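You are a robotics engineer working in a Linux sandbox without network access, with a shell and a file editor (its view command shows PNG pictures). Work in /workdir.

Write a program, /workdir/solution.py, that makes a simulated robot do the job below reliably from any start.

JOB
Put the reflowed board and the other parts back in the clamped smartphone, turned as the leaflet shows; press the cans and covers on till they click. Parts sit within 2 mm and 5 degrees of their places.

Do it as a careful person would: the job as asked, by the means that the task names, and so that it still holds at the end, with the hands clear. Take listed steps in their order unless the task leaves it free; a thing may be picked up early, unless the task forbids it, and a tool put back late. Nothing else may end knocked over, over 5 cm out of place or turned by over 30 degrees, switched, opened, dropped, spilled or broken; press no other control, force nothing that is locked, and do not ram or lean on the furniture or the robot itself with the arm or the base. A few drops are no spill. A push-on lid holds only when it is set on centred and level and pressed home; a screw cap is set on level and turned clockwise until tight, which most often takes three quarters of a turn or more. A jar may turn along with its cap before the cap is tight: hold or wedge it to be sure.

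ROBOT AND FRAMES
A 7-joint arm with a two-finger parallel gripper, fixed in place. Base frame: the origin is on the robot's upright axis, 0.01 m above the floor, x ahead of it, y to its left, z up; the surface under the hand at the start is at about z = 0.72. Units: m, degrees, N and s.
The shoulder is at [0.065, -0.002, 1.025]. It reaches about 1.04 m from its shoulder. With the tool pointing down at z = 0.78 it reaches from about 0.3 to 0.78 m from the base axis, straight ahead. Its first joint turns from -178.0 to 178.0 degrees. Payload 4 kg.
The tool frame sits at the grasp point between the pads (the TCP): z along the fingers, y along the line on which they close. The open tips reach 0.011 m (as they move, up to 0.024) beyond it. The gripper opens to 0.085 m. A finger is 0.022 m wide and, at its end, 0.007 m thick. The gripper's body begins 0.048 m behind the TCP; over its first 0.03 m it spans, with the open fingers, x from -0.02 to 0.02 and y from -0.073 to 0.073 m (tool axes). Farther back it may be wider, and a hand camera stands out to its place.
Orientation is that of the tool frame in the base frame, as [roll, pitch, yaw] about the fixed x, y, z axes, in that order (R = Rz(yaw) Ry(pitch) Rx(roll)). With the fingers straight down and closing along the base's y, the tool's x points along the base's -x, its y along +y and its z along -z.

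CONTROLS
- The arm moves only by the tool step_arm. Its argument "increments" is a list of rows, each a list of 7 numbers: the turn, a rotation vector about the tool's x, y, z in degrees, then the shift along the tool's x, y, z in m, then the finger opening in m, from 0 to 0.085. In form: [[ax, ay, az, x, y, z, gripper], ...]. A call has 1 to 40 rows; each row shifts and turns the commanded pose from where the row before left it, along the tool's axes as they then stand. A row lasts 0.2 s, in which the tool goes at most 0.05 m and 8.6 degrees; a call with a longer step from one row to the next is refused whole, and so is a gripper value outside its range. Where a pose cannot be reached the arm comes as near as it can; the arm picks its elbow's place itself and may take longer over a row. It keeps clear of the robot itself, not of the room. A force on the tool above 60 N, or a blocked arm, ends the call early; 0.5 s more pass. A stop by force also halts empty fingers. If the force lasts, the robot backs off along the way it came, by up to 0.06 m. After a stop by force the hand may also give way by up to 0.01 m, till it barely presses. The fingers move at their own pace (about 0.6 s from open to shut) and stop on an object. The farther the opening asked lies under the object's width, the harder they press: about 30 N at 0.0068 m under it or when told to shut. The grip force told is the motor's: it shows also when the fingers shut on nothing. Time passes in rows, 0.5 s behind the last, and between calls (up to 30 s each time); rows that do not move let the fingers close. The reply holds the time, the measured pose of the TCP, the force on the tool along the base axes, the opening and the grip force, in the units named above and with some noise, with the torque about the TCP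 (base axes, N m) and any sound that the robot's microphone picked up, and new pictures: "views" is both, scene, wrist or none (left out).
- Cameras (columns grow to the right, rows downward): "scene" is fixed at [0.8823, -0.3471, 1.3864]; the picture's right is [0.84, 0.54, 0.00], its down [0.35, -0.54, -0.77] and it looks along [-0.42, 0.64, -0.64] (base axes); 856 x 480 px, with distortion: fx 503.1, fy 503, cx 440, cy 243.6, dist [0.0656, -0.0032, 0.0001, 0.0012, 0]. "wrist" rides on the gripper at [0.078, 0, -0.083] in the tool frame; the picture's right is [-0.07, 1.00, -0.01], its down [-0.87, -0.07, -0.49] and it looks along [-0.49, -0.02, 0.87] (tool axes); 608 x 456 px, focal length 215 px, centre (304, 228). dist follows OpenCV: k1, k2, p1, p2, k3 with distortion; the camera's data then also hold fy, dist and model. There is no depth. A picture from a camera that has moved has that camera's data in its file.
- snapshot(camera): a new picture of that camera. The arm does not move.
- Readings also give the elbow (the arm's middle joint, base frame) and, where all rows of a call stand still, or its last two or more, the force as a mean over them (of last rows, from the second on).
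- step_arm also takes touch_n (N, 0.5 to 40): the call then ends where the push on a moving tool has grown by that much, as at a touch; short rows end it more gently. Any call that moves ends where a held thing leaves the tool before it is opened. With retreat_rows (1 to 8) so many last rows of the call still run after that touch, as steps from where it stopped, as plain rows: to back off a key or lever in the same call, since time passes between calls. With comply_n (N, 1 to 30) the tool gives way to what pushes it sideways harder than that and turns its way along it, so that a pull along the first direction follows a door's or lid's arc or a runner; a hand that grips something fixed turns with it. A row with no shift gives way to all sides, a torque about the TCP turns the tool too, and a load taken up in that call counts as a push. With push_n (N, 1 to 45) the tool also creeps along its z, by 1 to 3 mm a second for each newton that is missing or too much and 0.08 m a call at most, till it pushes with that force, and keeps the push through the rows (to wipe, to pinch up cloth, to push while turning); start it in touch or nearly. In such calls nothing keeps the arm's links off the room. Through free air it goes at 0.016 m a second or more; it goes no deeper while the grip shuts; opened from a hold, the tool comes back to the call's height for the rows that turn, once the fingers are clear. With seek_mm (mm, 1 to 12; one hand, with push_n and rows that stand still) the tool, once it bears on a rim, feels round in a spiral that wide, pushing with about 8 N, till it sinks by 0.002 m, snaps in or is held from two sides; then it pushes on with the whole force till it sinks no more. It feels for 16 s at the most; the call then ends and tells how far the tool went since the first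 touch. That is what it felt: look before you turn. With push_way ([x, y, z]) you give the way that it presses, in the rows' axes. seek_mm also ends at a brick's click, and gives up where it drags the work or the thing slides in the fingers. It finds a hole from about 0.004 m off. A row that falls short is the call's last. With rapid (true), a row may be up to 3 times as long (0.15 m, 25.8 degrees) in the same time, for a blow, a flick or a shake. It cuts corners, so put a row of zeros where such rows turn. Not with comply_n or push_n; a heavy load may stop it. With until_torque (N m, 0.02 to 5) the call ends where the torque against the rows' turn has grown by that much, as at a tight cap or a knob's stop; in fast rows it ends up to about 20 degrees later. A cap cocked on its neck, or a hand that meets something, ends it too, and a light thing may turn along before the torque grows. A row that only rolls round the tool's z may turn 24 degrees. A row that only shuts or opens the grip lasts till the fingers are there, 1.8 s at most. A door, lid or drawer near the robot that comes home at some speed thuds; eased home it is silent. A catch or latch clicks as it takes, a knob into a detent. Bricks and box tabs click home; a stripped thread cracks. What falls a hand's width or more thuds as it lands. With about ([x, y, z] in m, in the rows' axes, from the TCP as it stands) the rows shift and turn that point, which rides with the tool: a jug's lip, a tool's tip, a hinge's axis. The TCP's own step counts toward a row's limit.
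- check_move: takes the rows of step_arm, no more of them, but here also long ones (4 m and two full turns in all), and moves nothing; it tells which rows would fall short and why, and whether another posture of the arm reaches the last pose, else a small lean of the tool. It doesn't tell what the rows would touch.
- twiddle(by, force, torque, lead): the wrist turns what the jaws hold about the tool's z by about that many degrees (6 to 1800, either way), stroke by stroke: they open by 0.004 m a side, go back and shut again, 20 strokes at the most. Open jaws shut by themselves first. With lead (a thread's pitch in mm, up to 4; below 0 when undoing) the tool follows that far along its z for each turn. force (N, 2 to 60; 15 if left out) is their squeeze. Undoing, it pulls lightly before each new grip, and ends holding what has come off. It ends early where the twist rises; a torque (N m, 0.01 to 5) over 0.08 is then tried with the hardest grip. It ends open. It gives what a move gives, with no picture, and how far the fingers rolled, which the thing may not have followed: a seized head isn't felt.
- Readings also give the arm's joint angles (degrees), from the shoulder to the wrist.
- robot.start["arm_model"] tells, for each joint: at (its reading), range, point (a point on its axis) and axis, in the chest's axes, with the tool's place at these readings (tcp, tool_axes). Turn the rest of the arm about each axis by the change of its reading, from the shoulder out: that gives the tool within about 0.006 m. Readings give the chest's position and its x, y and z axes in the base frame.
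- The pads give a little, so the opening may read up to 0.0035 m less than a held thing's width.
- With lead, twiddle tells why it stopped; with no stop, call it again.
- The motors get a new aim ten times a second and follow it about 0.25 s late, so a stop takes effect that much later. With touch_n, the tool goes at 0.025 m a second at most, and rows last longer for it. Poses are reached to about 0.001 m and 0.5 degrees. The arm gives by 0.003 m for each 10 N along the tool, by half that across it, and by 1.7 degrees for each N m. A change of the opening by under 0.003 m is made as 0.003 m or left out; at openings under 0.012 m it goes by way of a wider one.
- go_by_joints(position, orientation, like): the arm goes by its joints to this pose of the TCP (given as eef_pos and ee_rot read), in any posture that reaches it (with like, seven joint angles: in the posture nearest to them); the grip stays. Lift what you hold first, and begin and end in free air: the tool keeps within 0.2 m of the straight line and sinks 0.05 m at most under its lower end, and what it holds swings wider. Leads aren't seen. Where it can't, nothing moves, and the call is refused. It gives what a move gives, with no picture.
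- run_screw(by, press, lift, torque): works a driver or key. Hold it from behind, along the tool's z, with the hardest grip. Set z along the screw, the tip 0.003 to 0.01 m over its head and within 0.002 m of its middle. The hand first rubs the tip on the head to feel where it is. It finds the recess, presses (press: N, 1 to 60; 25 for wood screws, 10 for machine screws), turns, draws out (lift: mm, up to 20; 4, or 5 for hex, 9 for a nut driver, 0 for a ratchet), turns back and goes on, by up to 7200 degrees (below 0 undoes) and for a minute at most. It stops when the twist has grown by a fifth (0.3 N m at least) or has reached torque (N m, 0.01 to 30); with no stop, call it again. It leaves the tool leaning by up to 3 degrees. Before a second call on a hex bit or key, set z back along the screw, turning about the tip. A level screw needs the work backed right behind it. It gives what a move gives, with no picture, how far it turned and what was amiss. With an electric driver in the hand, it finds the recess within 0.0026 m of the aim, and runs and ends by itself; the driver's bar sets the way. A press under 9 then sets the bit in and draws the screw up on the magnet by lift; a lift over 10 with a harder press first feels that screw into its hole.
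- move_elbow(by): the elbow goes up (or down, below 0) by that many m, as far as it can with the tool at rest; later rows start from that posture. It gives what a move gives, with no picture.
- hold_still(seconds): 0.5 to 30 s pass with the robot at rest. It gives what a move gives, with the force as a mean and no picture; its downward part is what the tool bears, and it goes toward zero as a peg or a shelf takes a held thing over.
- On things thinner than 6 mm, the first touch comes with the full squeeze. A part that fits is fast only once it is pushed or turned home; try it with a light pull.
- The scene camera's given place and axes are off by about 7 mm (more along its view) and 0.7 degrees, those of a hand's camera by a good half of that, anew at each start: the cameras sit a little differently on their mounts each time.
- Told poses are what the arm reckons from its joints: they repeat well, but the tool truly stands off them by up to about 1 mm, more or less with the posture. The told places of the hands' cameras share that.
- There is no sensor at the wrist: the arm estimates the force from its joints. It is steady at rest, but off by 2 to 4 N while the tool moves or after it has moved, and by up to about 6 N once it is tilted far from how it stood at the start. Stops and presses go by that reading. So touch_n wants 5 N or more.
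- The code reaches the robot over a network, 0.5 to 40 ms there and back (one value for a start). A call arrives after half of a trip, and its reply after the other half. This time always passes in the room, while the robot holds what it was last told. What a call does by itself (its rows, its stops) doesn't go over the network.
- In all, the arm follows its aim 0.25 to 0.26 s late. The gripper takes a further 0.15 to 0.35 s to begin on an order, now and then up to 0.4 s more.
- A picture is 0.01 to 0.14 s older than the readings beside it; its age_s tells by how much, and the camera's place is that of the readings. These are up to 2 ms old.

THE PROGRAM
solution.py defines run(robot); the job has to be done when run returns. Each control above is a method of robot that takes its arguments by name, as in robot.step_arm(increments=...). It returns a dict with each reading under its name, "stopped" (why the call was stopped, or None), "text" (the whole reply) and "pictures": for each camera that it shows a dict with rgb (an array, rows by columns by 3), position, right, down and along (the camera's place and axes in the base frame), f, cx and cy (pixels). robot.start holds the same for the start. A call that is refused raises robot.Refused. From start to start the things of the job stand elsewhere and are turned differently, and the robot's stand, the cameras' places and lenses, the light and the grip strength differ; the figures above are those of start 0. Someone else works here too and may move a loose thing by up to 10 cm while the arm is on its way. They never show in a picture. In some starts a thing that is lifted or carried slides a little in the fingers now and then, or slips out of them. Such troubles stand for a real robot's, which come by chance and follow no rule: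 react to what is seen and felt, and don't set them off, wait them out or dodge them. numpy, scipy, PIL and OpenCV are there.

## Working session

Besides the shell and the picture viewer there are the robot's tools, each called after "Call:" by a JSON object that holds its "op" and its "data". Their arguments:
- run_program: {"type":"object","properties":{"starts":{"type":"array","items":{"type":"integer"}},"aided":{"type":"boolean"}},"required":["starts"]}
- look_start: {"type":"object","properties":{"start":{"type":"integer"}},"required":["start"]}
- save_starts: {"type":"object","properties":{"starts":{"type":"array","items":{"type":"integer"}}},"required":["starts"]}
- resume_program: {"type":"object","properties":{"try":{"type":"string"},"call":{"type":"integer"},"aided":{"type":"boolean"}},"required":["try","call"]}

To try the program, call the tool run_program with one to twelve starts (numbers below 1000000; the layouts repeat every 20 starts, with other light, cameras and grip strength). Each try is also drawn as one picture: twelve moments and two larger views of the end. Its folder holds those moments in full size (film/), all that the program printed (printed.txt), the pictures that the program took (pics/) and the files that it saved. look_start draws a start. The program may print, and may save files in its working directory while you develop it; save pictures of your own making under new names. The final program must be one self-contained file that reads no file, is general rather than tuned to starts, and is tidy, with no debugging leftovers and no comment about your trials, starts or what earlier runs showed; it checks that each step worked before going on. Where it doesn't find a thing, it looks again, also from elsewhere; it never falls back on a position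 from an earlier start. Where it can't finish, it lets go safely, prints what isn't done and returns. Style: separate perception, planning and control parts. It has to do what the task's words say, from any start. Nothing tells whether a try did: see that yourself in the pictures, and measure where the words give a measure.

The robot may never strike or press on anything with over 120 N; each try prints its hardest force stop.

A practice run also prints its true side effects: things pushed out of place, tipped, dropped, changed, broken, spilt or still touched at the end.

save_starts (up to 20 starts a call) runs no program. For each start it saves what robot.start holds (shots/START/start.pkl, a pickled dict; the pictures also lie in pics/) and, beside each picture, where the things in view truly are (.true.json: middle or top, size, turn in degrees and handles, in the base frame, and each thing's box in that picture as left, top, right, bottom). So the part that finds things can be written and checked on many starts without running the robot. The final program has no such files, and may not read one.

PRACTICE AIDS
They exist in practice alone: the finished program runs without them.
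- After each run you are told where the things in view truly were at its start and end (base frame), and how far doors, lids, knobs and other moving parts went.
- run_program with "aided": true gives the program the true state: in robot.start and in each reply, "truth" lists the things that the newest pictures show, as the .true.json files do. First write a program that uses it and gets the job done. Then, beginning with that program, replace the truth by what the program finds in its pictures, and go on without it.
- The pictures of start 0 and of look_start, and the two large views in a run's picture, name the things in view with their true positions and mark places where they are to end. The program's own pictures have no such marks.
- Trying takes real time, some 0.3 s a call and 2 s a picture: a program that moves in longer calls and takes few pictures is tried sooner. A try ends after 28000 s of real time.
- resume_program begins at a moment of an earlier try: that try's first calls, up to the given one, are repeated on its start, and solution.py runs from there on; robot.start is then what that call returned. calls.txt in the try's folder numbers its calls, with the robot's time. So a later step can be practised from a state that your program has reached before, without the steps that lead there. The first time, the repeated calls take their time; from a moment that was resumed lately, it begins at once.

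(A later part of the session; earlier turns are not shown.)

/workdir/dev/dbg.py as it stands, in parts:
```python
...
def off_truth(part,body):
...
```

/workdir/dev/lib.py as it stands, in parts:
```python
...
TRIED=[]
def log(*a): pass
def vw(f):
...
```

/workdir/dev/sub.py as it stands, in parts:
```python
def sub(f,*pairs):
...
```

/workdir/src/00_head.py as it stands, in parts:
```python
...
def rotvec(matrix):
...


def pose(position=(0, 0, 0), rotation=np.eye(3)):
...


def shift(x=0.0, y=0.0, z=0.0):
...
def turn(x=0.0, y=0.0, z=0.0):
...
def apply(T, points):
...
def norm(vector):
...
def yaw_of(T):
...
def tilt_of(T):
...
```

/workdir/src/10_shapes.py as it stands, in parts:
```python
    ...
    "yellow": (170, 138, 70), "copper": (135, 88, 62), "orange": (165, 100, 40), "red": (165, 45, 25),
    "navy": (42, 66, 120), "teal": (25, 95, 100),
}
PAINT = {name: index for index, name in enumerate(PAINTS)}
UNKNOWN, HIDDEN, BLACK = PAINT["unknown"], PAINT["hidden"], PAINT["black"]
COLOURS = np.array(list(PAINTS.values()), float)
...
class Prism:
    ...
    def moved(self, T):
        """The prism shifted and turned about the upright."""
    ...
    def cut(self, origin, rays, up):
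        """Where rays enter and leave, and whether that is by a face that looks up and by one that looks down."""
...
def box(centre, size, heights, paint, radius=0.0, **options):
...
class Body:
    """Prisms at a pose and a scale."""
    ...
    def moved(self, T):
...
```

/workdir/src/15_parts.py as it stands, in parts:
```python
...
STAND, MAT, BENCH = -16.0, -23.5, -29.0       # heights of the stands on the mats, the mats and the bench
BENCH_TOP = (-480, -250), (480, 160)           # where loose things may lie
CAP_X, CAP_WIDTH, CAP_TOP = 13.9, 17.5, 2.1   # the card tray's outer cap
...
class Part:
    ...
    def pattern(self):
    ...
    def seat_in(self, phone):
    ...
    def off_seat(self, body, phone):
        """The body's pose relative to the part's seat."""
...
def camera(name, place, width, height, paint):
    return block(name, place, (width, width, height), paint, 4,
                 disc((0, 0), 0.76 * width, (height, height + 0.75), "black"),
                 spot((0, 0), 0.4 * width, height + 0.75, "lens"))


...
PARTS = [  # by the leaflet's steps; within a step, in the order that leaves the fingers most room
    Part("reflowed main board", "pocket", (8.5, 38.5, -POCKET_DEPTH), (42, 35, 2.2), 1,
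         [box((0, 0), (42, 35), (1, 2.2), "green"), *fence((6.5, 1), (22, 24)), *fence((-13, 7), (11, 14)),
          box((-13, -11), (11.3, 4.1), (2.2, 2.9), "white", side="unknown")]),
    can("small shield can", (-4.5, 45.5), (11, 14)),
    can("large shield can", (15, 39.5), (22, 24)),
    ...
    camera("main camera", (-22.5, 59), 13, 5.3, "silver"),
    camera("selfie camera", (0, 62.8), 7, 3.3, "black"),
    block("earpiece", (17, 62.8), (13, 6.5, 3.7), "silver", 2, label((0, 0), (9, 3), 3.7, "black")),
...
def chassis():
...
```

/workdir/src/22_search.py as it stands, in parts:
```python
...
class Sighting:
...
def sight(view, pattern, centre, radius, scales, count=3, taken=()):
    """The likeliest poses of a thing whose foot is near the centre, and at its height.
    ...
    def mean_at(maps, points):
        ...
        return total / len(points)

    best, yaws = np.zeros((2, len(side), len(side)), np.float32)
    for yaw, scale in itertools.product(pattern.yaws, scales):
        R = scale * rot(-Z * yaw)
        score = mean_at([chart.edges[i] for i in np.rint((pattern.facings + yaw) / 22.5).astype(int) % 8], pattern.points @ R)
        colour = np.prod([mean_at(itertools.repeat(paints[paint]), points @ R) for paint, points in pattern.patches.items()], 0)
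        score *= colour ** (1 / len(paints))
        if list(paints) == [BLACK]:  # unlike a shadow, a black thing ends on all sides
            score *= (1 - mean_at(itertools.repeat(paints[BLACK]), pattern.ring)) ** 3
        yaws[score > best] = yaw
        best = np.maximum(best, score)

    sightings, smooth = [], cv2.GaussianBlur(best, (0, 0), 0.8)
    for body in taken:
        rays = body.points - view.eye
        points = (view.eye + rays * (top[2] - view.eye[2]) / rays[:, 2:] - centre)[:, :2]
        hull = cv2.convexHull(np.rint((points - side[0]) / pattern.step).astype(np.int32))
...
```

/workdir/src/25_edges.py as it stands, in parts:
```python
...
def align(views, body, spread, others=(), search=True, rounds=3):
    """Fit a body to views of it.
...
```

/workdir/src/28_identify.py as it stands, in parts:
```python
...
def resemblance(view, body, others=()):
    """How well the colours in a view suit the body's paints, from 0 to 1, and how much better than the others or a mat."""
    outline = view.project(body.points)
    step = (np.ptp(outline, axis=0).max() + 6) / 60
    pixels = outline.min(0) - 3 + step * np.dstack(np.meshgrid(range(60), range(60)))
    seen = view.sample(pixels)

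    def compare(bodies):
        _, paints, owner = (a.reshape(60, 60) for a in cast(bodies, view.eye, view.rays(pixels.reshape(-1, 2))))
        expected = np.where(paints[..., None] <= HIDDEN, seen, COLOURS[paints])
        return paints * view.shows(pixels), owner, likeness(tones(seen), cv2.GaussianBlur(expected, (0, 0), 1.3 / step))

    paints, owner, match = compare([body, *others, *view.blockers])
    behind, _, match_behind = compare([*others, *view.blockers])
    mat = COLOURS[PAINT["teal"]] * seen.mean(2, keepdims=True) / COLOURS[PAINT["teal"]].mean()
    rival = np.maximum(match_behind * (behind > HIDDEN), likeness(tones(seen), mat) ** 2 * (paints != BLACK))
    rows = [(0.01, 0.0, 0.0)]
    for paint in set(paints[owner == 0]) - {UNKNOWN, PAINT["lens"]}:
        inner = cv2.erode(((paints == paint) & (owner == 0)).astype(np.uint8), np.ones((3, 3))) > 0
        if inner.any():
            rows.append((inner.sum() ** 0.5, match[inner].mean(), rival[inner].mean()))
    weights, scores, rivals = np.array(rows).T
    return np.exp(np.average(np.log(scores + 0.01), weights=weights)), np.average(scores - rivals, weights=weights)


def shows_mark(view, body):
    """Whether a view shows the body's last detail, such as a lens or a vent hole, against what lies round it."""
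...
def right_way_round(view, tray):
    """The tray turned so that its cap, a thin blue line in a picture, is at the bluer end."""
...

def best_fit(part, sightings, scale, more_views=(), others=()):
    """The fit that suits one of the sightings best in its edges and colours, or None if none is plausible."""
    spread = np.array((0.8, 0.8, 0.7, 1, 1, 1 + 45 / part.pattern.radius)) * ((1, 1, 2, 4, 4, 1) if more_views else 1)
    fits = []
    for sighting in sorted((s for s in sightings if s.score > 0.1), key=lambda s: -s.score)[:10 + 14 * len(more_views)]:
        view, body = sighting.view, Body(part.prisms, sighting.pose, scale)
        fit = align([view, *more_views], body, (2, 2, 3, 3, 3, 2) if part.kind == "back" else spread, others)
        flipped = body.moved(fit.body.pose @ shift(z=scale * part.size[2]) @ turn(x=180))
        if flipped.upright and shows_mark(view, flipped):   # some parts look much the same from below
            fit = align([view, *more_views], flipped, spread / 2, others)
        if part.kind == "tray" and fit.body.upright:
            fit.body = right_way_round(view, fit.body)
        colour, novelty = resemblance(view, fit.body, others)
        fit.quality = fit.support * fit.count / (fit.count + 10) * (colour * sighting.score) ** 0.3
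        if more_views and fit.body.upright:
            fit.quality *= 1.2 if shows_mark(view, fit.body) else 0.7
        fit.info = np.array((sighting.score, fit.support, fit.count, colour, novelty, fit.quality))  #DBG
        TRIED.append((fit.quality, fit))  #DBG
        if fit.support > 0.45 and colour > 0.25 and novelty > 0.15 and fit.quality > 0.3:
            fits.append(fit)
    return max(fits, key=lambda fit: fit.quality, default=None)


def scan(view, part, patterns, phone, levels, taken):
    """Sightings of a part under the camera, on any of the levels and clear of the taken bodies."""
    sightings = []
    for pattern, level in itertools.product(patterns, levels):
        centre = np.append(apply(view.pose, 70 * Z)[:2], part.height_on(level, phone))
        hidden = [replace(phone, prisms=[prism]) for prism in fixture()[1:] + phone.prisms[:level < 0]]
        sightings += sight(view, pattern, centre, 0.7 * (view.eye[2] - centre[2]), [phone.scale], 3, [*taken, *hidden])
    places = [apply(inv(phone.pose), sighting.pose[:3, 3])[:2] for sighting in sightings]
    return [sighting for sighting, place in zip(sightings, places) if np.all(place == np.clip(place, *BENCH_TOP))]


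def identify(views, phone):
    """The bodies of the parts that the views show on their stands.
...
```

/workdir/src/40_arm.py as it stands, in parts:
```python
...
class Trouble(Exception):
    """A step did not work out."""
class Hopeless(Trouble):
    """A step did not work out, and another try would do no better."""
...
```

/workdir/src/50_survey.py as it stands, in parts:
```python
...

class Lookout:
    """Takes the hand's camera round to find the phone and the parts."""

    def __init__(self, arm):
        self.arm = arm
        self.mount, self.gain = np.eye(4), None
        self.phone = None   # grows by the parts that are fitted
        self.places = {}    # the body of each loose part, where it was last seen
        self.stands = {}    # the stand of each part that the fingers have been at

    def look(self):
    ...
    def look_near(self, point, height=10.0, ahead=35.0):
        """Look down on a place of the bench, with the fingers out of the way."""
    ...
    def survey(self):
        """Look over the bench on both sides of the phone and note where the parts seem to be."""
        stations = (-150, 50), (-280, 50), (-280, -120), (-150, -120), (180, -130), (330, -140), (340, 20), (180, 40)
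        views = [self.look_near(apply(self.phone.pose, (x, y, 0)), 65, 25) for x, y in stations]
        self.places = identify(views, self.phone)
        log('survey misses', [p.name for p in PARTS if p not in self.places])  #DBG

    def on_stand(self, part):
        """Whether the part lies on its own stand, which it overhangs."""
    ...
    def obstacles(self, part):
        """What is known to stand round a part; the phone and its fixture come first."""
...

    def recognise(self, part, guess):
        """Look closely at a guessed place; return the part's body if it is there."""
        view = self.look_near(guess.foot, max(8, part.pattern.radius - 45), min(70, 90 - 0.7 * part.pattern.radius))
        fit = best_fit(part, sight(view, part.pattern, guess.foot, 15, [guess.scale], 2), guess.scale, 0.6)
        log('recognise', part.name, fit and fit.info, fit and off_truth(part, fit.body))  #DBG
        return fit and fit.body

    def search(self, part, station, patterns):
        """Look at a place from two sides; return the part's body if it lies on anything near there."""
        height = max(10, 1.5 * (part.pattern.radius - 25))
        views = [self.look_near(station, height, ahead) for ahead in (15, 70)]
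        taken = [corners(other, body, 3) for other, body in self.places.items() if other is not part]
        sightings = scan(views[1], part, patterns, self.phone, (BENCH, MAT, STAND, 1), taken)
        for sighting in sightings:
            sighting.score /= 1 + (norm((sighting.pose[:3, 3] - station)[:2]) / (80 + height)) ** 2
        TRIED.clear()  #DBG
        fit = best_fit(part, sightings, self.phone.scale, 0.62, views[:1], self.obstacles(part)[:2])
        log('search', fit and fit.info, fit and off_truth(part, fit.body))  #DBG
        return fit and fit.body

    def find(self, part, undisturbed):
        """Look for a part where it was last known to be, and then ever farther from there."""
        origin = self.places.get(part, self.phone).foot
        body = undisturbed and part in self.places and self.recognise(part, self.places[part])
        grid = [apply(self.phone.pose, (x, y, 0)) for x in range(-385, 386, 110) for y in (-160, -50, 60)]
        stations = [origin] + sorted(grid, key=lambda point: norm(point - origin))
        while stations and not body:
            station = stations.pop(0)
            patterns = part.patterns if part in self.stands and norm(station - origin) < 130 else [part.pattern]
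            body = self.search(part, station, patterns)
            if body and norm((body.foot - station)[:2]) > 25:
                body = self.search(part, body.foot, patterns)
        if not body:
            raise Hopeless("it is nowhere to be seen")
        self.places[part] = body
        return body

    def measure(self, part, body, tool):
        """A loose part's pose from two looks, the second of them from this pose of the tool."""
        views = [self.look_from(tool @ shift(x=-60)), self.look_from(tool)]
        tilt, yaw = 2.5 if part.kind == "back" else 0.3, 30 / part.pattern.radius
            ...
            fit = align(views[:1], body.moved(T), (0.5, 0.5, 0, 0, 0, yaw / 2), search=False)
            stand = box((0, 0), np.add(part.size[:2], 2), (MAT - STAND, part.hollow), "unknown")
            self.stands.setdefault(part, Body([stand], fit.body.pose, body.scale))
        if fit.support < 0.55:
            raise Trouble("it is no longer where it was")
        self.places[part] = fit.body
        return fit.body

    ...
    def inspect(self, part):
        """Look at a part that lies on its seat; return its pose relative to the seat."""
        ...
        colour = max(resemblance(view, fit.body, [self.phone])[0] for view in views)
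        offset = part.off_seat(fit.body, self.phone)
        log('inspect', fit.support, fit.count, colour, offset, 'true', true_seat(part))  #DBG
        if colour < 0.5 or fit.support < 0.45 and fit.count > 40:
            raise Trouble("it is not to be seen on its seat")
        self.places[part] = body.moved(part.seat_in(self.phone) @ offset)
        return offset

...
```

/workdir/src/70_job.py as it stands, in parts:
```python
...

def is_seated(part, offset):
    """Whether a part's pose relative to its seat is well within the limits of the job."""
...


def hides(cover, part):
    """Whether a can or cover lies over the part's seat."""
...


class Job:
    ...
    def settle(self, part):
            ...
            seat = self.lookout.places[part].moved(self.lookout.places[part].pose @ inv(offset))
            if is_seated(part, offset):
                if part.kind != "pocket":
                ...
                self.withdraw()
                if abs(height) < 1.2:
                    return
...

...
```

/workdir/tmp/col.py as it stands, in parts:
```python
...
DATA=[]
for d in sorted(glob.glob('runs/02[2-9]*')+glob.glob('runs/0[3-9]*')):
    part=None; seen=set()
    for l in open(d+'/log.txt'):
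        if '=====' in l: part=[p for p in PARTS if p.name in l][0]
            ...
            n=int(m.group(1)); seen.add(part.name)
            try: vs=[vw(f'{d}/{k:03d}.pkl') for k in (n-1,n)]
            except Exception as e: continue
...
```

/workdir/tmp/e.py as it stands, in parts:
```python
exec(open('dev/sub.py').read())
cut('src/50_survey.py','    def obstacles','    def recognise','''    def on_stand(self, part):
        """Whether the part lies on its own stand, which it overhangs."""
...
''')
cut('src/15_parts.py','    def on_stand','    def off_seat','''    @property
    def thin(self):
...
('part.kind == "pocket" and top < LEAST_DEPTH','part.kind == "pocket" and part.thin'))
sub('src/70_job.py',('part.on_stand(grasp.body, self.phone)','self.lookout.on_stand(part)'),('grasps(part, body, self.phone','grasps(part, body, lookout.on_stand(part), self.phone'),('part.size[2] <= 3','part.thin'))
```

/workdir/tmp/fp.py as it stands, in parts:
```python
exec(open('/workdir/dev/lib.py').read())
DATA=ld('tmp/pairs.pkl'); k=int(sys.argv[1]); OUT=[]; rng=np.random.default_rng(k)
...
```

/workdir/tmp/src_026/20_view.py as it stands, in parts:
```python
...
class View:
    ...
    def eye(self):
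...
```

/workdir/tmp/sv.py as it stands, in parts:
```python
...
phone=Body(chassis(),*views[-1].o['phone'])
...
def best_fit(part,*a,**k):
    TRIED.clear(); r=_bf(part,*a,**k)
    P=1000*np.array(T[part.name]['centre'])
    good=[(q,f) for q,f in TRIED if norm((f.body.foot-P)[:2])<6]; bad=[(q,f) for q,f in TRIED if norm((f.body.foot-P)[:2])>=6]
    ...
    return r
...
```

```bash
cd /workdir && export OMP_NUM_THREADS=1 && grep -h felt runs/027*/log.txt | awk '{printf "%s ",$3}'; echo; grep -h "press " runs/027*/log.txt | awk '{printf "%s %s %s; ",$3,$4,$7}'; echo
python - <<'E'
exec(open('dev/sub.py').read())
sub('src/10_shapes.py',('''    "navy": (42, 66, 120), "teal": (25, 95, 100),''','''    "navy": (42, 66, 120), "teal": (25, 95, 100), "ink": (30, 31, 35),'''),
('''UNKNOWN, HIDDEN, BLACK = PAINT["unknown"], PAINT["hidden"], PAINT["black"]''','''UNKNOWN, HIDDEN, BLACKS = PAINT["unknown"], PAINT["hidden"], (PAINT["black"], PAINT["ink"])'''))
sub('src/22_search.py',('''        if list(paints) == [BLACK]:  # unlike a shadow, a black thing ends on all sides
            score *= (1 - mean_at(itertools.repeat(paints[BLACK]), pattern.ring)) ** 3''','''        if set(paints) <= set(BLACKS):  # unlike a shadow, a black thing ends on all sides
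            score *= (1 - mean_at(itertools.cycle(paints.values()), pattern.ring)) ** 3'''))
sub('src/15_parts.py',('(height, height + 0.75), "black")','(height, height + 0.75), "ink")'),('7, 3.3, "black")','7, 3.3, "ink")'))
sub('src/28_identify.py',('(paints != BLACK)','~np.isin(paints, BLACKS)'))
cut('src/28_identify.py','def best_fit','def scan','''def judge(part, body, score, views, others):
    """Fit a part to the views, and rate how well its edges and colours suit them."""
    spread = np.array((0.8, 0.8, 0.7, 1, 1, 1 + 45 / part.pattern.radius)) * ((1, 1, 2, 4, 4, 1) if views[1:] else 1)
    fit = align(views, body, (2, 2, 3, 3, 3, 2) if part.kind == "back" else spread, others)
    if part.kind == "tray" and fit.body.upright:
        fit.body = right_way_round(views[0], fit.body)
    colour, novelty = resemblance(views[0], fit.body, others)
    if fit.support > 0.45 and colour > 0.25 and novelty > 0.15:
        fit.quality = fit.support * fit.count / (fit.count + 10) * (colour * score) ** 0.3
    if views[1:] and fit.body.upright:
        fit.quality *= 1.2 if all(shows_mark(view, fit.body) for view in views) else 0.7
    fit.info = np.array((score, fit.support, fit.count, colour, novelty, fit.quality))  #DBG
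    return fit


def best_fit(part, sightings, scale, more_views=(), others=()):
    """The best fit to any of the sightings, or None if none is plausible."""
    fits = []
    for sighting in sorted((s for s in sightings if s.score > 0.1), key=lambda s: -s.score)[:10 + 14 * len(more_views)]:
        views = [sighting.view, *more_views]
        fits.append(judge(part, Body(part.prisms, sighting.pose, scale), sighting.score, views, others))
        flipped = Body(part.prisms, fits[-1].body.pose @ shift(z=scale * part.size[2]) @ turn(x=180), scale)
        if flipped.upright and shows_mark(sighting.view, flipped):   # some parts look much the same from below
            fits[-1].quality *= 0.8
            fits.append(judge(part, flipped, sighting.score, views, others))
    TRIED.extend((fit.quality, fit) for fit in fits)  #DBG
    return max((fit for fit in fits if fit.quality > 0.3), key=lambda fit: fit.quality, default=None)


''')
E
cat > tmp/ins.py <<'E'
"""offline inspect for a part over all runs"""
exec(open('/workdir/dev/lib.py').read())
import re
for d in sorted(glob.glob('runs/02[2-9]*')+glob.glob('runs/0[3-9]*')):
    for l in open(d+'/log.txt'):
        if '=====' in l: part=[p for p in PARTS if p.name in l][0]
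        m=re.match(r'\d+/(\d+) inspect',l)
        if m and sys.argv[1] in part.name:
            n=int(m.group(1)); views=[vw(f'{d}/{k:03d}.pkl') for k in (n-1,n)]; ph=Body(chassis(),*views[0].o['phone'])
            ph=replace(ph,prisms=ph.prisms+[q.moved(pose(p.seat)) for p in PARTS[:PARTS.index(part)] for q in p.prisms])
            L=Lookout(None); L.phone=ph; it=iter(views); L.look_from=lambda T: next(it); L.arm=type('A',(),{'aim':np.eye(4)}); L.places[part]=Body(part.prisms,part.seat_in(ph),ph.scale)
            out=[]; log=lambda *a: out.append(a); true_seat=lambda p:None
            try: L.inspect(part)
            except Trouble as t: print('TROUBLE',end=' ')
            a=out[-1]; print(d[5:],n,f'{a[1]:.2f} {a[2]} {a[3]:.2f}',np.r_[a[4][:3,3],rotvec(a[4])].round(1),l[l.find('true'):].strip())
E
python tmp/ins.py selfie
```

```text
-0.158 -0.0717 0.0273 0.131 -0.0457 0.0379 -0.114 -0.202 -0.134 -0.124 -0.167 0.0765 -0.00215 0.0502 -0.14 -0.209 -0.0528 -0.139 0.00861 -0.22 0.066 
True 0.735 13.2]; True 0.95 17.7]; True 1.143 25.3]; True 1.107 11]; True 1.102 18.8]; True 1.297 21.2]; True 1.076 24.4]; True 0.612 24.7]; 
TROUBLE 023_start20 65 0.36 95 0.87 [-0.1 -3.1  0.1  0.5 -1.   1.3] true [-0.4 0.2 -0.5 4 0]
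023_start22 62 0.46 81 0.85 [-0.3 -3.1 -0.1  0.6 -1.5  0.8] true [-0.8 -0.4 -0.6 -0.4 0]
025_start43 125 0.54 65 0.72 [-0.7 -0.9 -1.4  2.8 -1.2 -0.2] true [-209.6 69.9 2.6 36.5 6]
025_start45 199 0.48 52 0.83 [ 0.7 -2.6 -0.3  1.3 -1.   5.1] true [-0.6 -0.6 -0.9 -0.2 0]
TROUBLE 025_start46 62 0.29 94 0.80 [ 0.5 -1.5  1.6 -0.7 -2.2 10.2] true [-0.6 1.6 -1.2 1.8 90]
025_start50 62 0.58 67 0.86 [-0.3 -0.2 -0.7  0.2 -2.1 -0.8] true [0.7 -0.1 0.1 1.2 0]
027_start26 62 0.56 54 0.82 [-0.2 -0.2 -1.   2.8 -0.3 -2.6] true [0.1 0.3 -0.3 0.8 0]
027_start26 64 0.68 69 0.85 [-0.3 -0.2 -0.6  0.9 -2.2 -0.2] true [0.1 0.3 -0.3 -0.2 0]
027_start26 66 0.58 84 0.79 [ 0.7  2.3  0.3  1.   0.1 -2.3] true [0.1 0.3 -0.3 -0.2 0]
TROUBLE 027_start53 66 0.41 92 0.79 [-0.1 -2.1  1.   8.8 -0.6  1.9] true [-0.5 -1.1 -0 -0.2 0]
027_start53 68 0.58 69 0.87 [ 0.3  0.3 -0.6  2.2 -4.6 -0.7] true [-0.6 -0.1 -0 -0.2 0]
```

```bash
cd /workdir && export OMP_NUM_THREADS=1 && python - <<'E'
exec(open('dev/sub.py').read())
sub('src/10_shapes.py',(''', "ink": (30, 31, 35),''',''','''),
('''UNKNOWN, HIDDEN, BLACKS = PAINT["unknown"], PAINT["hidden"], (PAINT["black"], PAINT["ink"])''','''UNKNOWN, HIDDEN, BLACK = PAINT["unknown"], PAINT["hidden"], PAINT["black"]'''))
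sub('src/22_search.py',('''        if set(paints) <= set(BLACKS):  # unlike a shadow, a black thing ends on all sides
            score *= (1 - mean_at(itertools.cycle(paints.values()), pattern.ring)) ** 3''','''        if list(paints) == [BLACK]:  # unlike a shadow, a black thing ends on all sides
            score *= (1 - mean_at(itertools.repeat(paints[BLACK]), pattern.ring)) ** 3'''))
sub('src/15_parts.py',('(height, height + 0.75), "ink")','(height, height + 0.75), "black")'),('7, 3.3, "ink")','7, 3.3, "black")'))
sub('src/28_identify.py',('~np.isin(paints, BLACKS)','(paints != BLACK)'))
E
python tmp/ins.py '' > tmp/ins.txt; python - <<'E'
import re,numpy as np
rows=[l for l in open('/workdir/tmp/ins.txt')]
print(len(rows))
for l in rows:
    n=[float(x) for x in re.findall(r'-?\d+\.?\d*',l.split(' ',2 if l[0]=='0' else 3)[-1])]
    if l[0]=='T' or n[0]<.65 or n[2]<.6: print(l.strip())
E
```

```text
170
023_start20 65 0.33 24 0.77 [-0.4  0.5 -0.1 -1.2  0.   0.1] true [-0.4 0.2 -0.5 4 0]
023_start20 123 0.62 85 0.82 [-0.   0.1 -0.6  0.7  0.7 -0.5] true [1.2 0 -1.1 -0 0]
023_start22 62 0.25 24 0.87 [-0.1  0.6 -0.2 -1.3 -0.   0.1] true [-0.8 -0.4 -0.6 -0.4 0]
025_start41 22 0.51 642 0.69 [ 0.6  2.  -0.6 -0.5  2.8 -3.5] true [0.7 5.8 1.2 2.3 25]
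025_start41 328 0.50 112 0.51 [ 2.1  0.5 -2.2  4.9 -1.5 -0.1] true [6.8 -3.3 2.2 40.3 180]
TROUBLE 025_start41 465 0.38 252 0.71 [ 3.6 -1.5 -0.3 -0.1 -0.4 -1.3] true [-0.7 -0.7 0.2 -1.7 13]
TROUBLE 025_start41 569 0.65 123 0.15 [ 1.2 -1.1  2.4 -0.2 -1.8  0.3] true [0.7 -1.4 -0.7 0.3 0]
TROUBLE 025_start41 575 0.37 629 0.88 [-2.1  1.   2.8 -0.4  0.3  2. ] true None
025_start43 22 0.66 951 0.54 [-0.1  1.1  2.  -0.5  0.5 -1.3] true [-0.5 5.7 0.5 -1.5 4]
TROUBLE 025_start43 125 0.20 44 0.70 [ 0.7 -0.9  0.1 -0.3 -0.1 -5.1] true [-209.6 69.9 2.6 36.5 6]
TROUBLE 025_start43 236 1.00 29 0.43 [-0.5 -0.2  0.3  0.  -0.2  0.2] true [-0.1 0.6 -1.2 0.5 0]
025_start45 199 0.46 24 0.85 [-0.4  0.6 -0.1 -0.5  0.2 -0.2] true [-0.6 -0.6 -0.9 -0.2 0]
TROUBLE 025_start45 278 0.45 125 0.16 [ 1.4 -0.1  2.7  0.6 -2.5 -0.4] true [0.5 -0.9 -1.8 -0.2 0]
025_start46 62 0.21 34 0.76 [ 0.4 -1.3 -0.   1.3  1.5 -1.9] true [-0.6 1.6 -1.2 1.8 90]
025_start50 62 0.58 24 0.80 [ 0.   1.2  0.1 -0.5  0.9  0.3] true [0.7 -0.1 0.1 1.2 0]
TROUBLE 025_start55 290 0.60 122 0.37 [ 0.2 -0.1 -0.5 -1.8  1.9  0.1] true [-0.8 0.8 3.1 1.5 180]
027_start26 62 0.49 39 0.79 [ 0.5  0.9 -0.3 -1.4  0.3  3.2] true [0.1 0.3 -0.3 0.8 0]
027_start26 64 0.50 24 0.77 [ 0.2  0.3 -0.9  0.2  5.2  0.3] true [0.1 0.3 -0.3 -0.2 0]
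027_start53 66 0.50 34 0.74 [ 1.1  0.7  0.1 -1.2 -2.7  2.9] true [-0.5 -1.1 -0 -0.2 0]
027_start53 68 0.42 24 0.73 [-0.8  0.3  0.1 -0.3 -0.3  0.1] true [-0.6 -0.1 -0 -0.2 0]
```

```bash
cd /workdir && export OMP_NUM_THREADS=1 && python - <<'E'
exec(open('dev/sub.py').read())
f='src/50_survey.py'
sub(f,('''        self.stands = {}    # the stand of each part that the fingers have been at
''','''        self.stands = {}    # the stand on which each part was first seen
'''),
('''        self.places = identify(views, self.phone)
''','''        self.places = identify(views, self.phone)
        self.stands = {part: stand_under(part, body) for part, body in self.places.items() if part.kind != "back"}
'''),
('''class Lookout:''','''def stand_under(part, body):
    """A hull of the stand that a part hides."""
    return replace(body, prisms=[box((0, 0), np.add(part.size[:2], 2), (MAT - STAND, part.hollow), "unknown")])


class Lookout:'''),
('''            stand = box((0, 0), np.add(part.size[:2], 2), (MAT - STAND, part.hollow), "unknown")
            self.stands.setdefault(part, Body([stand], fit.body.pose, body.scale))
        if fit.support < 0.55:
            raise Trouble("it is no longer where it was")
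        self.places[part] = fit.body
''','''        if fit.support < 0.42:
            raise Trouble("it is no longer where it was")
        self.places[part] = fit.body
        if self.on_stand(part) and part not in self.handled and part.kind != "back":
            self.stands[part] = stand_under(part, fit.body)
        self.handled.add(part)
'''),
('''first seen
''','''first seen
        self.handled = set()  # the parts that the fingers have been at
'''))
cut(f,'    def recognise','    def measure(self','''    def recognise(self, part, guess):
        """Look closely at a guessed place; return the part's fit if it is there."""
        view = self.look_near(guess.foot, max(8, part.pattern.radius - 45), min(70, 90 - 0.7 * part.pattern.radius))
        fit = best_fit(part, sight(view, part.pattern, guess.foot, 15, [guess.scale], 2), guess.scale)
        log('recognise', part.name, fit and fit.info, fit and off_truth(part, fit.body))  #DBG
        return fit

    def search(self, part, station, patterns):
        """Look at a place from two sides; return the part's fit if it seems to lie on anything near there."""
        height = max(10, 1.5 * (part.pattern.radius - 25))
        views = [self.look_near(station, height, ahead) for ahead in (15, 70)]
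        taken = [body for other, body in self.places.items() if other is not part]
        sightings = scan(views[1], part, patterns, self.phone, (BENCH, MAT, STAND, 1), taken)
        for sighting in sightings:
            foot = Body(part.prisms[:1], sighting.pose, self.phone.scale).foot
            buried = any(norm((foot - stand.foot)[:2]) < 4 and foot[2] < stand.foot[2] - 4 for stand in self.stands.values())
            sighting.score *= (not buried) / (1 + (norm((foot - station)[:2]) / (80 + height)) ** 2)
        fit = best_fit(part, sightings, self.phone.scale, views[:1], self.obstacles(part)[:2])
        log('search', fit and fit.info, fit and off_truth(part, fit.body))  #DBG
        return fit

    def find(self, part, undisturbed):
        """Look for a part where it was last known to be, and then ever farther from there until a fit convinces."""
        origin = self.places.get(part, self.phone).foot
        best = undisturbed and part in self.places and self.recognise(part, self.places[part])
        grid = [apply(self.phone.pose, (x, y, 0)) for x in range(-385, 386, 110) for y in (-160, -50, 60)]
        for count, station in enumerate([origin] + sorted(grid, key=lambda point: norm(point - origin))):
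            if best and best.quality > (0.4 if norm((best.body.foot - origin)[:2]) < 15 else 0.6 - 0.01 * count):
                break
            patterns = part.patterns if part in self.handled and norm(station - origin) < 150 else [part.pattern]
            fit = self.search(part, station, patterns)
            if fit and norm((fit.body.foot - station)[:2]) > 25:
                fit = self.search(part, fit.body.foot, patterns)
            best = max(filter(None, (best, fit)), key=lambda fit: fit.quality, default=None)
        if not best:
            raise Hopeless("it is nowhere to be seen")
        self.places[part] = best.body
        return best.body

''')
sub(f,('''        if colour < 0.5 or fit.support < 0.45 and fit.count > 40:
            raise Trouble("it is not to be seen on its seat")
''','''        if colour < 0.25 or fit.support < 0.55 and (colour < 0.5 or fit.count > 60):
            raise Trouble("it is not to be seen on its seat")
'''),('''        offset = part.off_seat(fit.body, self.phone)
''','''        offset = part.off_seat(fit.body if fit.support * fit.count > 25 else body, self.phone)   # black on black shows little
'''))
f='src/70_job.py'
cut(f,'def is_seated','def hides','''def looks_seated(part, offset):
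    """Whether a part's pose relative to its seat is as good as the pictures can tell."""
    angle = 360 if part.symmetry > 4 else max(3.5, 60 * (part.kind == "pocket") / part.pattern.radius)
    return norm(offset[:2, 3]) < 1.2 and offset[2, 3] < 3 and tilt_of(offset) < angle + 1.5 and abs(yaw_of(offset)) < angle


''')
sub(f,('if is_seated(part','if looks_seated(part'),('if abs(height) < 1.2:','if abs(height) < 0.8:'))
E
sed -i 's/    if len(sys.argv)<3 or sys.argv\[2\] in part.name: print(f.{part.name\[:12\]:12}., g and.*/    if not g or g[0]<.42 or b and b[0]>.75*g[0]: print("  ",part.name, g and g[1].info, b and (b[1].info,apply(inv(phone.pose),b[1].body.foot).round()))/' tmp/sv.py
for r in 022_start20 022_start22 022_start23 022_start30 022_start33 022_start36 024_start11 025_start41 025_start43 025_start45 025_start46 025_start50 025_start55 027_start26 027_start53; do echo $r; done | xargs -P2 -I{} sh -c 'python tmp/sv.py {} 2>&1 | sed "s/array//g; s/  */ /g; s/^/{}/" | tail -5'
```

```text
022_start20 macro camera [ 0.31 0.69 86. 0.64 0.66 0.38] (([ 0.18, 0.29, 68. , 0.93, 0.92, 0. ]), ([ 145., -224., -18.]))
022_start20 selfie camera [ 0.22 0.77 60. 0.34 0.33 0.3 ] None
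022_start22 selfie camera [ 0.37 0.71 51. 0.87 0.86 0.42] None
022_start30 views=[vw(f'{d}/{n:03d}.pkl') for n in range(9,17)]
022_start30 ~~^^^^^^^^^^^^^^^^^^^^
022_start30 File "<string>", line 50, in vw
022_start30 File "<string>", line 14, in ld
022_start30FileNotFoundError: [Errno 2] No such file or directory: 'runs/022_start30/009.pkl'
022_start23 selfie camera [ 0.26 0.82 60. 0.68 0.67 0.42] (([ 0.17, 0.32, 60. , 0.62, 0.61, 0. ]), ([ 328., -135., -17.]))
022_start36 views=[vw(f'{d}/{n:03d}.pkl') for n in range(9,17)]
022_start36 ~~^^^^^^^^^^^^^^^^^^^^
022_start36 File "<string>", line 50, in vw
022_start36 File "<string>", line 14, in ld
022_start36FileNotFoundError: [Errno 2] No such file or directory: 'runs/022_start36/009.pkl'
025_start41 fit = best_fit(part, [s for view in views for s in scan(view, part, [part.pattern], phone, [level], taken)], phone.scale)
025_start41 File "/workdir/tmp/sv.py", line 11, in best_fit
025_start41 P=1000*np.(T[part.name]['centre'])
025_start41 ~^^^^^^^^^^^
025_start41KeyError: 'back cover'
025_start43 fit = best_fit(part, [s for view in views for s in scan(view, part, [part.pattern], phone, [level], taken)], phone.scale)
025_start43 File "/workdir/tmp/sv.py", line 11, in best_fit
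025_start43 P=1000*np.(T[part.name]['centre'])
025_start43 ~^^^^^^^^^^^
025_start43KeyError: 'back cover'
025_start46 fit = best_fit(part, [s for view in views for s in scan(view, part, [part.pattern], phone, [level], taken)], phone.scale)
025_start46 File "/workdir/tmp/sv.py", line 11, in best_fit
025_start46 P=1000*np.(T[part.name]['centre'])
025_start46 ~^^^^^^^^^^^
025_start46KeyError: 'back cover'
025_start45 card tray [ 0.47 0.62 154. 0.68 0.67 0.41] (([ 0.23, 0.22, 145. , 0.43, 0.11, 0. ]), ([-295., 65., -16.]))
025_start55 selfie camera [ 0.29 0.72 57. 0.55 0.54 0.35] (([ 0.12, 0.58, 62. , 0.61, 0.6 , 0.23]), ([ 339., -230., -16.]))
027_start26 selfie camera [ 0.44 0.71 48. 0.7 0.69 0.41] (([ 0.21, 0.7 , 56. , 0.65, 0.64, 0.32]), ([-282., -226., -16.]))
```

```bash
cd /workdir && export OMP_NUM_THREADS=1 && python - <<'E'
exec(open('dev/sub.py').read())
sub('src/15_parts.py',('(-480, -250), (480, 160)','(-480, -212), (480, 160)'))
sub('src/28_identify.py',('fit.quality > 0.3)','fit.quality > 0.25)'))
sub('src/50_survey.py',('(0.4 if norm','(0.38 if norm'))
sub('tmp/sv.py',("    P=1000*np.array(T[part.name]['centre'])","    if part.name not in T: print('   no truth',part.name,r and r.info); return r\n    P=1000*np.array(T[part.name]['centre'])"))
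E
for r in 025_start41 025_start43 025_start46; do echo $r; done | xargs -P2 -I{} sh -c 'python tmp/sv.py {} 2>&1 | sed "s/array//g; s/  */ /g; s/^/{}/" | tail -5'; ./exp.sh
```

```text
025_start43 no truth back cover [ 0.74 0.83 337. 0.97 0.89 0.73]
025_start41 no truth back cover [ 0.58 1. 313. 0.97 0.9 0.82]
025_start46 no truth back cover [ 0.39 1. 253. 0.96 0.86 0.71]
025_start46 selfie camera [ 0.36 0.7 60. 0.79 0.79 0.41] (([ 0.11, 0.48, 60. , 0.79, 0.78, 0.2 ]), ([-31., 152., -15.]))
```

Call:
{"op": "run_program", "data": {"starts": [26,56,39,45,20,55], "aided": true}}

```text
start 26: the program ran to its end; ended at 1077 s after 894 calls; force stops 0; side effects: none; picture: runs/028_start26/film.png
truly, at the start (base frame, m): reflowed main board middle [0.454, 0.564, 0.75], turned -35.0 degrees; main camera middle [0.448, 0.505, 0.751], turned -56.0 degrees; wide camera middle [0.403, 0.526, 0.751], turned -180.0 degrees; macro camera middle [0.357, 0.55, 0.751], turned -34.0 degrees; selfie camera middle [0.333, 0.502, 0.75], turned 165.0 degrees; earpiece middle [0.291, 0.524, 0.75], turned -10.0 degrees; coin motor middle [0.313, 0.572, 0.75], turned 162.0 degrees; audio jack middle [0.377, 0.48, 0.75], turned 60.0 degrees; loudspeaker middle [0.42, 0.461, 0.75], turned -9.0 degrees; port board middle [0.39, 0.404, 0.75], turned 1.0 degrees; phone battery middle [0.668, 0.276, 0.751], turned 155.0 degrees; card tray middle [0.532, 0.159, 0.749], turned -45.0 degrees; large shield can middle [0.405, 0.592, 0.748], turned 155.0 degrees; small shield can middle [0.35, 0.62, 0.748], turned 52.0 degrees; board cover middle [0.601, 0.209, 0.748], turned -61.0 degrees; lower cover middle [0.307, 0.442, 0.748], turned 154.0 degrees
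truly, at the end (base frame, m): back cover middle [0.543, 0.341, 0.766], turned -46.0 degrees; blue parts board middle [0.648, 0.184, 0.742], turned -44.0 degrees; blue parts board middle [0.364, 0.508, 0.742], turned -26.0 degrees; leaflet middle [0.789, 0.41, 0.865], turned -48.0 degrees

start 56: the program ran to its end; ended at 1042 s after 827 calls; force stops 0; side effects: none; picture: runs/028_start56/film.png
truly, at the start (base frame, m): reflowed main board middle [0.47, 0.444, 0.749], turned -63.0 degrees; main camera middle [0.426, 0.401, 0.75], turned 151.0 degrees; wide camera middle [0.397, 0.446, 0.75], turned 129.0 degrees; earpiece middle [0.298, 0.494, 0.749], turned -47.0 degrees; audio jack middle [0.355, 0.415, 0.749], turned -172.0 degrees; loudspeaker middle [0.381, 0.372, 0.749], turned -64.0 degrees; port board middle [0.329, 0.342, 0.749], turned 151.0 degrees; phone battery middle [0.729, 0.281, 0.749], turned 148.0 degrees; card tray middle [0.61, 0.145, 0.748], turned 147.0 degrees; large shield can middle [0.435, 0.498, 0.747], turned 131.0 degrees; small shield can middle [0.399, 0.549, 0.747], turned -153.0 degrees; board cover middle [0.665, 0.204, 0.746], turned -33.0 degrees; lower cover middle [0.276, 0.412, 0.746], turned -49.0 degrees; back cover middle [0.827, 0.093, 0.741], turned -14.0 degrees; blue parts board middle [0.357, 0.444, 0.74], turned -55.0 degrees
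truly, at the end (base frame, m): main camera middle [0.576, 0.378, 0.764], turned 137.0 degrees; macro camera middle [0.557, 0.358, 0.763], turned 47.0 degrees; selfie camera middle [0.595, 0.365, 0.763], turned 47.0 degrees; earpiece middle [0.607, 0.354, 0.763], turned -43.0 degrees; audio jack middle [0.493, 0.295, 0.763], turned -43.0 degrees; loudspeaker middle [0.528, 0.263, 0.763], turned -44.0 degrees; phone battery middle [0.542, 0.31, 0.763], turned -43.0 degrees; card tray middle [0.592, 0.331, 0.759], turned -43.0 degrees; board cover middle [0.584, 0.342, 0.764], turned -43.0 degrees; lower cover middle [0.51, 0.281, 0.764], turned -43.0 degrees; back cover middle [0.827, 0.093, 0.741], turned -14.0 degrees; blue parts board middle [0.719, 0.187, 0.74], turned -39.0 degrees; leaflet middle [0.747, 0.504, 0.871], turned -43.0 degrees; blue parts board middle [0.358, 0.441, 0.74], turned -56.0 degrees
Not done: the wide camera is not fitted, because it is nowhere to be seen.
Not done: the back cover is not fitted, because the wide camera is missing under it.

start 39: the program ran to its end; ended at 979 s after 792 calls; force stops 0; side effects: none; picture: runs/028_start39/film.png
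truly, at the start (base frame, m): reflowed main board middle [0.382, 0.548, 0.754], turned -43.0 degrees; main camera middle [0.313, 0.518, 0.756], turned 0.0 degrees; wide camera middle [0.357, 0.489, 0.756], turned -51.0 degrees; macro camera middle [0.271, 0.553, 0.755], turned 136.0 degrees; selfie camera middle [0.225, 0.586, 0.755], turned -12.0 degrees; earpiece middle [0.195, 0.536, 0.755], turned 118.0 degrees; coin motor middle [0.235, 0.505, 0.755], turned -36.0 degrees; audio jack middle [0.278, 0.474, 0.755], turned 50.0 degrees; loudspeaker middle [0.324, 0.438, 0.755], turned -43.0 degrees; port board middle [0.272, 0.387, 0.755], turned 138.0 degrees; phone battery middle [0.651, 0.355, 0.755], turned 141.0 degrees; card tray middle [0.496, 0.247, 0.754], turned 103.0 degrees; large shield can middle [0.329, 0.588, 0.752], turned 150.0 degrees; small shield can middle [0.274, 0.627, 0.752], turned -121.0 degrees; board cover middle [0.572, 0.288, 0.752], turned 129.0 degrees; lower cover middle [0.195, 0.447, 0.752], turned -25.0 degrees
truly, at the end (base frame, m): card tray middle [0.512, 0.41, 0.766], turned -40.0 degrees; back cover middle [0.47, 0.394, 0.772], turned -40.0 degrees; blue parts board middle [0.623, 0.259, 0.746], turned -52.0 degrees; blue parts board middle [0.27, 0.506, 0.746], turned -36.0 degrees; leaflet middle [0.658, 0.616, 0.862], turned -41.0 degrees

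start 45: the program ran to its end; ended at 1018 s after 780 calls; force stops 0; side effects: none; picture: runs/028_start45/film.png
truly, at the start (base frame, m): reflowed main board middle [0.544, 0.504, 0.751], turned 170.0 degrees; main camera middle [0.516, 0.455, 0.753], turned -59.0 degrees; wide camera middle [0.478, 0.487, 0.752], turned -34.0 degrees; loudspeaker middle [0.484, 0.417, 0.752], turned 147.0 degrees; port board middle [0.432, 0.374, 0.751], turned -179.0 degrees; phone battery middle [0.788, 0.184, 0.752], turned 104.0 degrees; card tray middle [0.616, 0.159, 0.75], turned -72.0 degrees; large shield can middle [0.498, 0.547, 0.749], turned -39.0 degrees; board cover middle [0.697, 0.166, 0.749], turned 101.0 degrees; lower cover middle [0.368, 0.428, 0.749], turned 143.0 degrees; back cover middle [0.796, 0.013, 0.744], turned 89.0 degrees; blue parts board middle [0.724, 0.12, 0.743], turned -77.0 degrees
truly, at the end (base frame, m): back cover middle [0.611, 0.323, 0.767], turned -47.0 degrees; leaflet middle [0.867, 0.451, 0.87], turned -49.0 degrees; blue parts board middle [0.437, 0.478, 0.743], turned -41.0 degrees; blue parts board middle [0.724, 0.12, 0.743], turned -77.0 degrees

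start 20: the program ran to its end; ended at 1156 s after 967 calls; force stops 0; side effects: none; picture: runs/028_start20/film.png
truly, at the start (base frame, m): reflowed main board middle [0.435, 0.513, 0.736], turned -33.0 degrees; main camera middle [0.365, 0.483, 0.738], turned 130.0 degrees; wide camera middle [0.407, 0.455, 0.737], turned -39.0 degrees; macro camera middle [0.288, 0.477, 0.737], turned -34.0 degrees; earpiece middle [0.244, 0.507, 0.736], turned -30.0 degrees; coin motor middle [0.281, 0.554, 0.736], turned 124.0 degrees; audio jack middle [0.33, 0.443, 0.737], turned -140.0 degrees; loudspeaker middle [0.377, 0.407, 0.737], turned 145.0 degrees; port board middle [0.325, 0.357, 0.736], turned -27.0 degrees; phone battery middle [0.697, 0.306, 0.737], turned 150.0 degrees; card tray middle [0.565, 0.169, 0.735], turned 111.0 degrees; large shield can middle [0.383, 0.555, 0.734], turned 147.0 degrees; small shield can middle [0.331, 0.596, 0.734], turned -126.0 degrees; board cover middle [0.624, 0.228, 0.734], turned 122.0 degrees; lower cover middle [0.248, 0.416, 0.734], turned -25.0 degrees; back cover middle [0.764, 0.104, 0.728], turned 131.0 degrees
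truly, at the end (base frame, m): card tray middle [0.579, 0.376, 0.747], turned -39.0 degrees; back cover middle [0.538, 0.36, 0.754], turned -38.0 degrees; blue parts board middle [0.683, 0.202, 0.727], turned -44.0 degrees; blue parts board middle [0.321, 0.475, 0.727], turned -38.0 degrees; leaflet middle [0.715, 0.555, 0.86], turned -42.0 degrees

start 55: the program ran to its end; ended at 1228 s after 1010 calls; force stops 0; side effects: none; picture: runs/028_start55/film.png
truly, at the start (base frame, m): reflowed main board middle [0.608, 0.334, 0.741], turned 45.0 degrees; main camera middle [0.49, 0.353, 0.743], turned 66.0 degrees; wide camera middle [0.579, 0.431, 0.742], turned 67.0 degrees; macro camera middle [0.563, 0.386, 0.742], turned -150.0 degrees; audio jack middle [0.509, 0.405, 0.742], turned -25.0 degrees; loudspeaker middle [0.542, 0.335, 0.742], turned -123.0 degrees; port board middle [0.427, 0.387, 0.742], turned -77.0 degrees; phone battery middle [0.684, 0.03, 0.742], turned 109.0 degrees; card tray middle [0.493, 0.015, 0.74], turned 97.0 degrees; large shield can middle [0.629, 0.387, 0.739], turned 74.0 degrees; small shield can middle [0.651, 0.446, 0.739], turned 157.0 degrees; board cover middle [0.586, 0.016, 0.739], turned 81.0 degrees; lower cover middle [0.463, 0.47, 0.739], turned -115.0 degrees; back cover middle [0.646, -0.152, 0.734], turned -75.0 degrees
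truly, at the end (base frame, m): card tray middle [0.631, 0.164, 0.752], turned -91.0 degrees; back cover middle [0.595, 0.186, 0.758], turned -91.0 degrees; blue parts board middle [0.538, 0.422, 0.733], turned -111.0 degrees; blue parts board middle [0.603, -0.036, 0.733], turned -86.0 degrees; leaflet middle [0.879, 0.161, 0.859], turned -90.0 degrees
```

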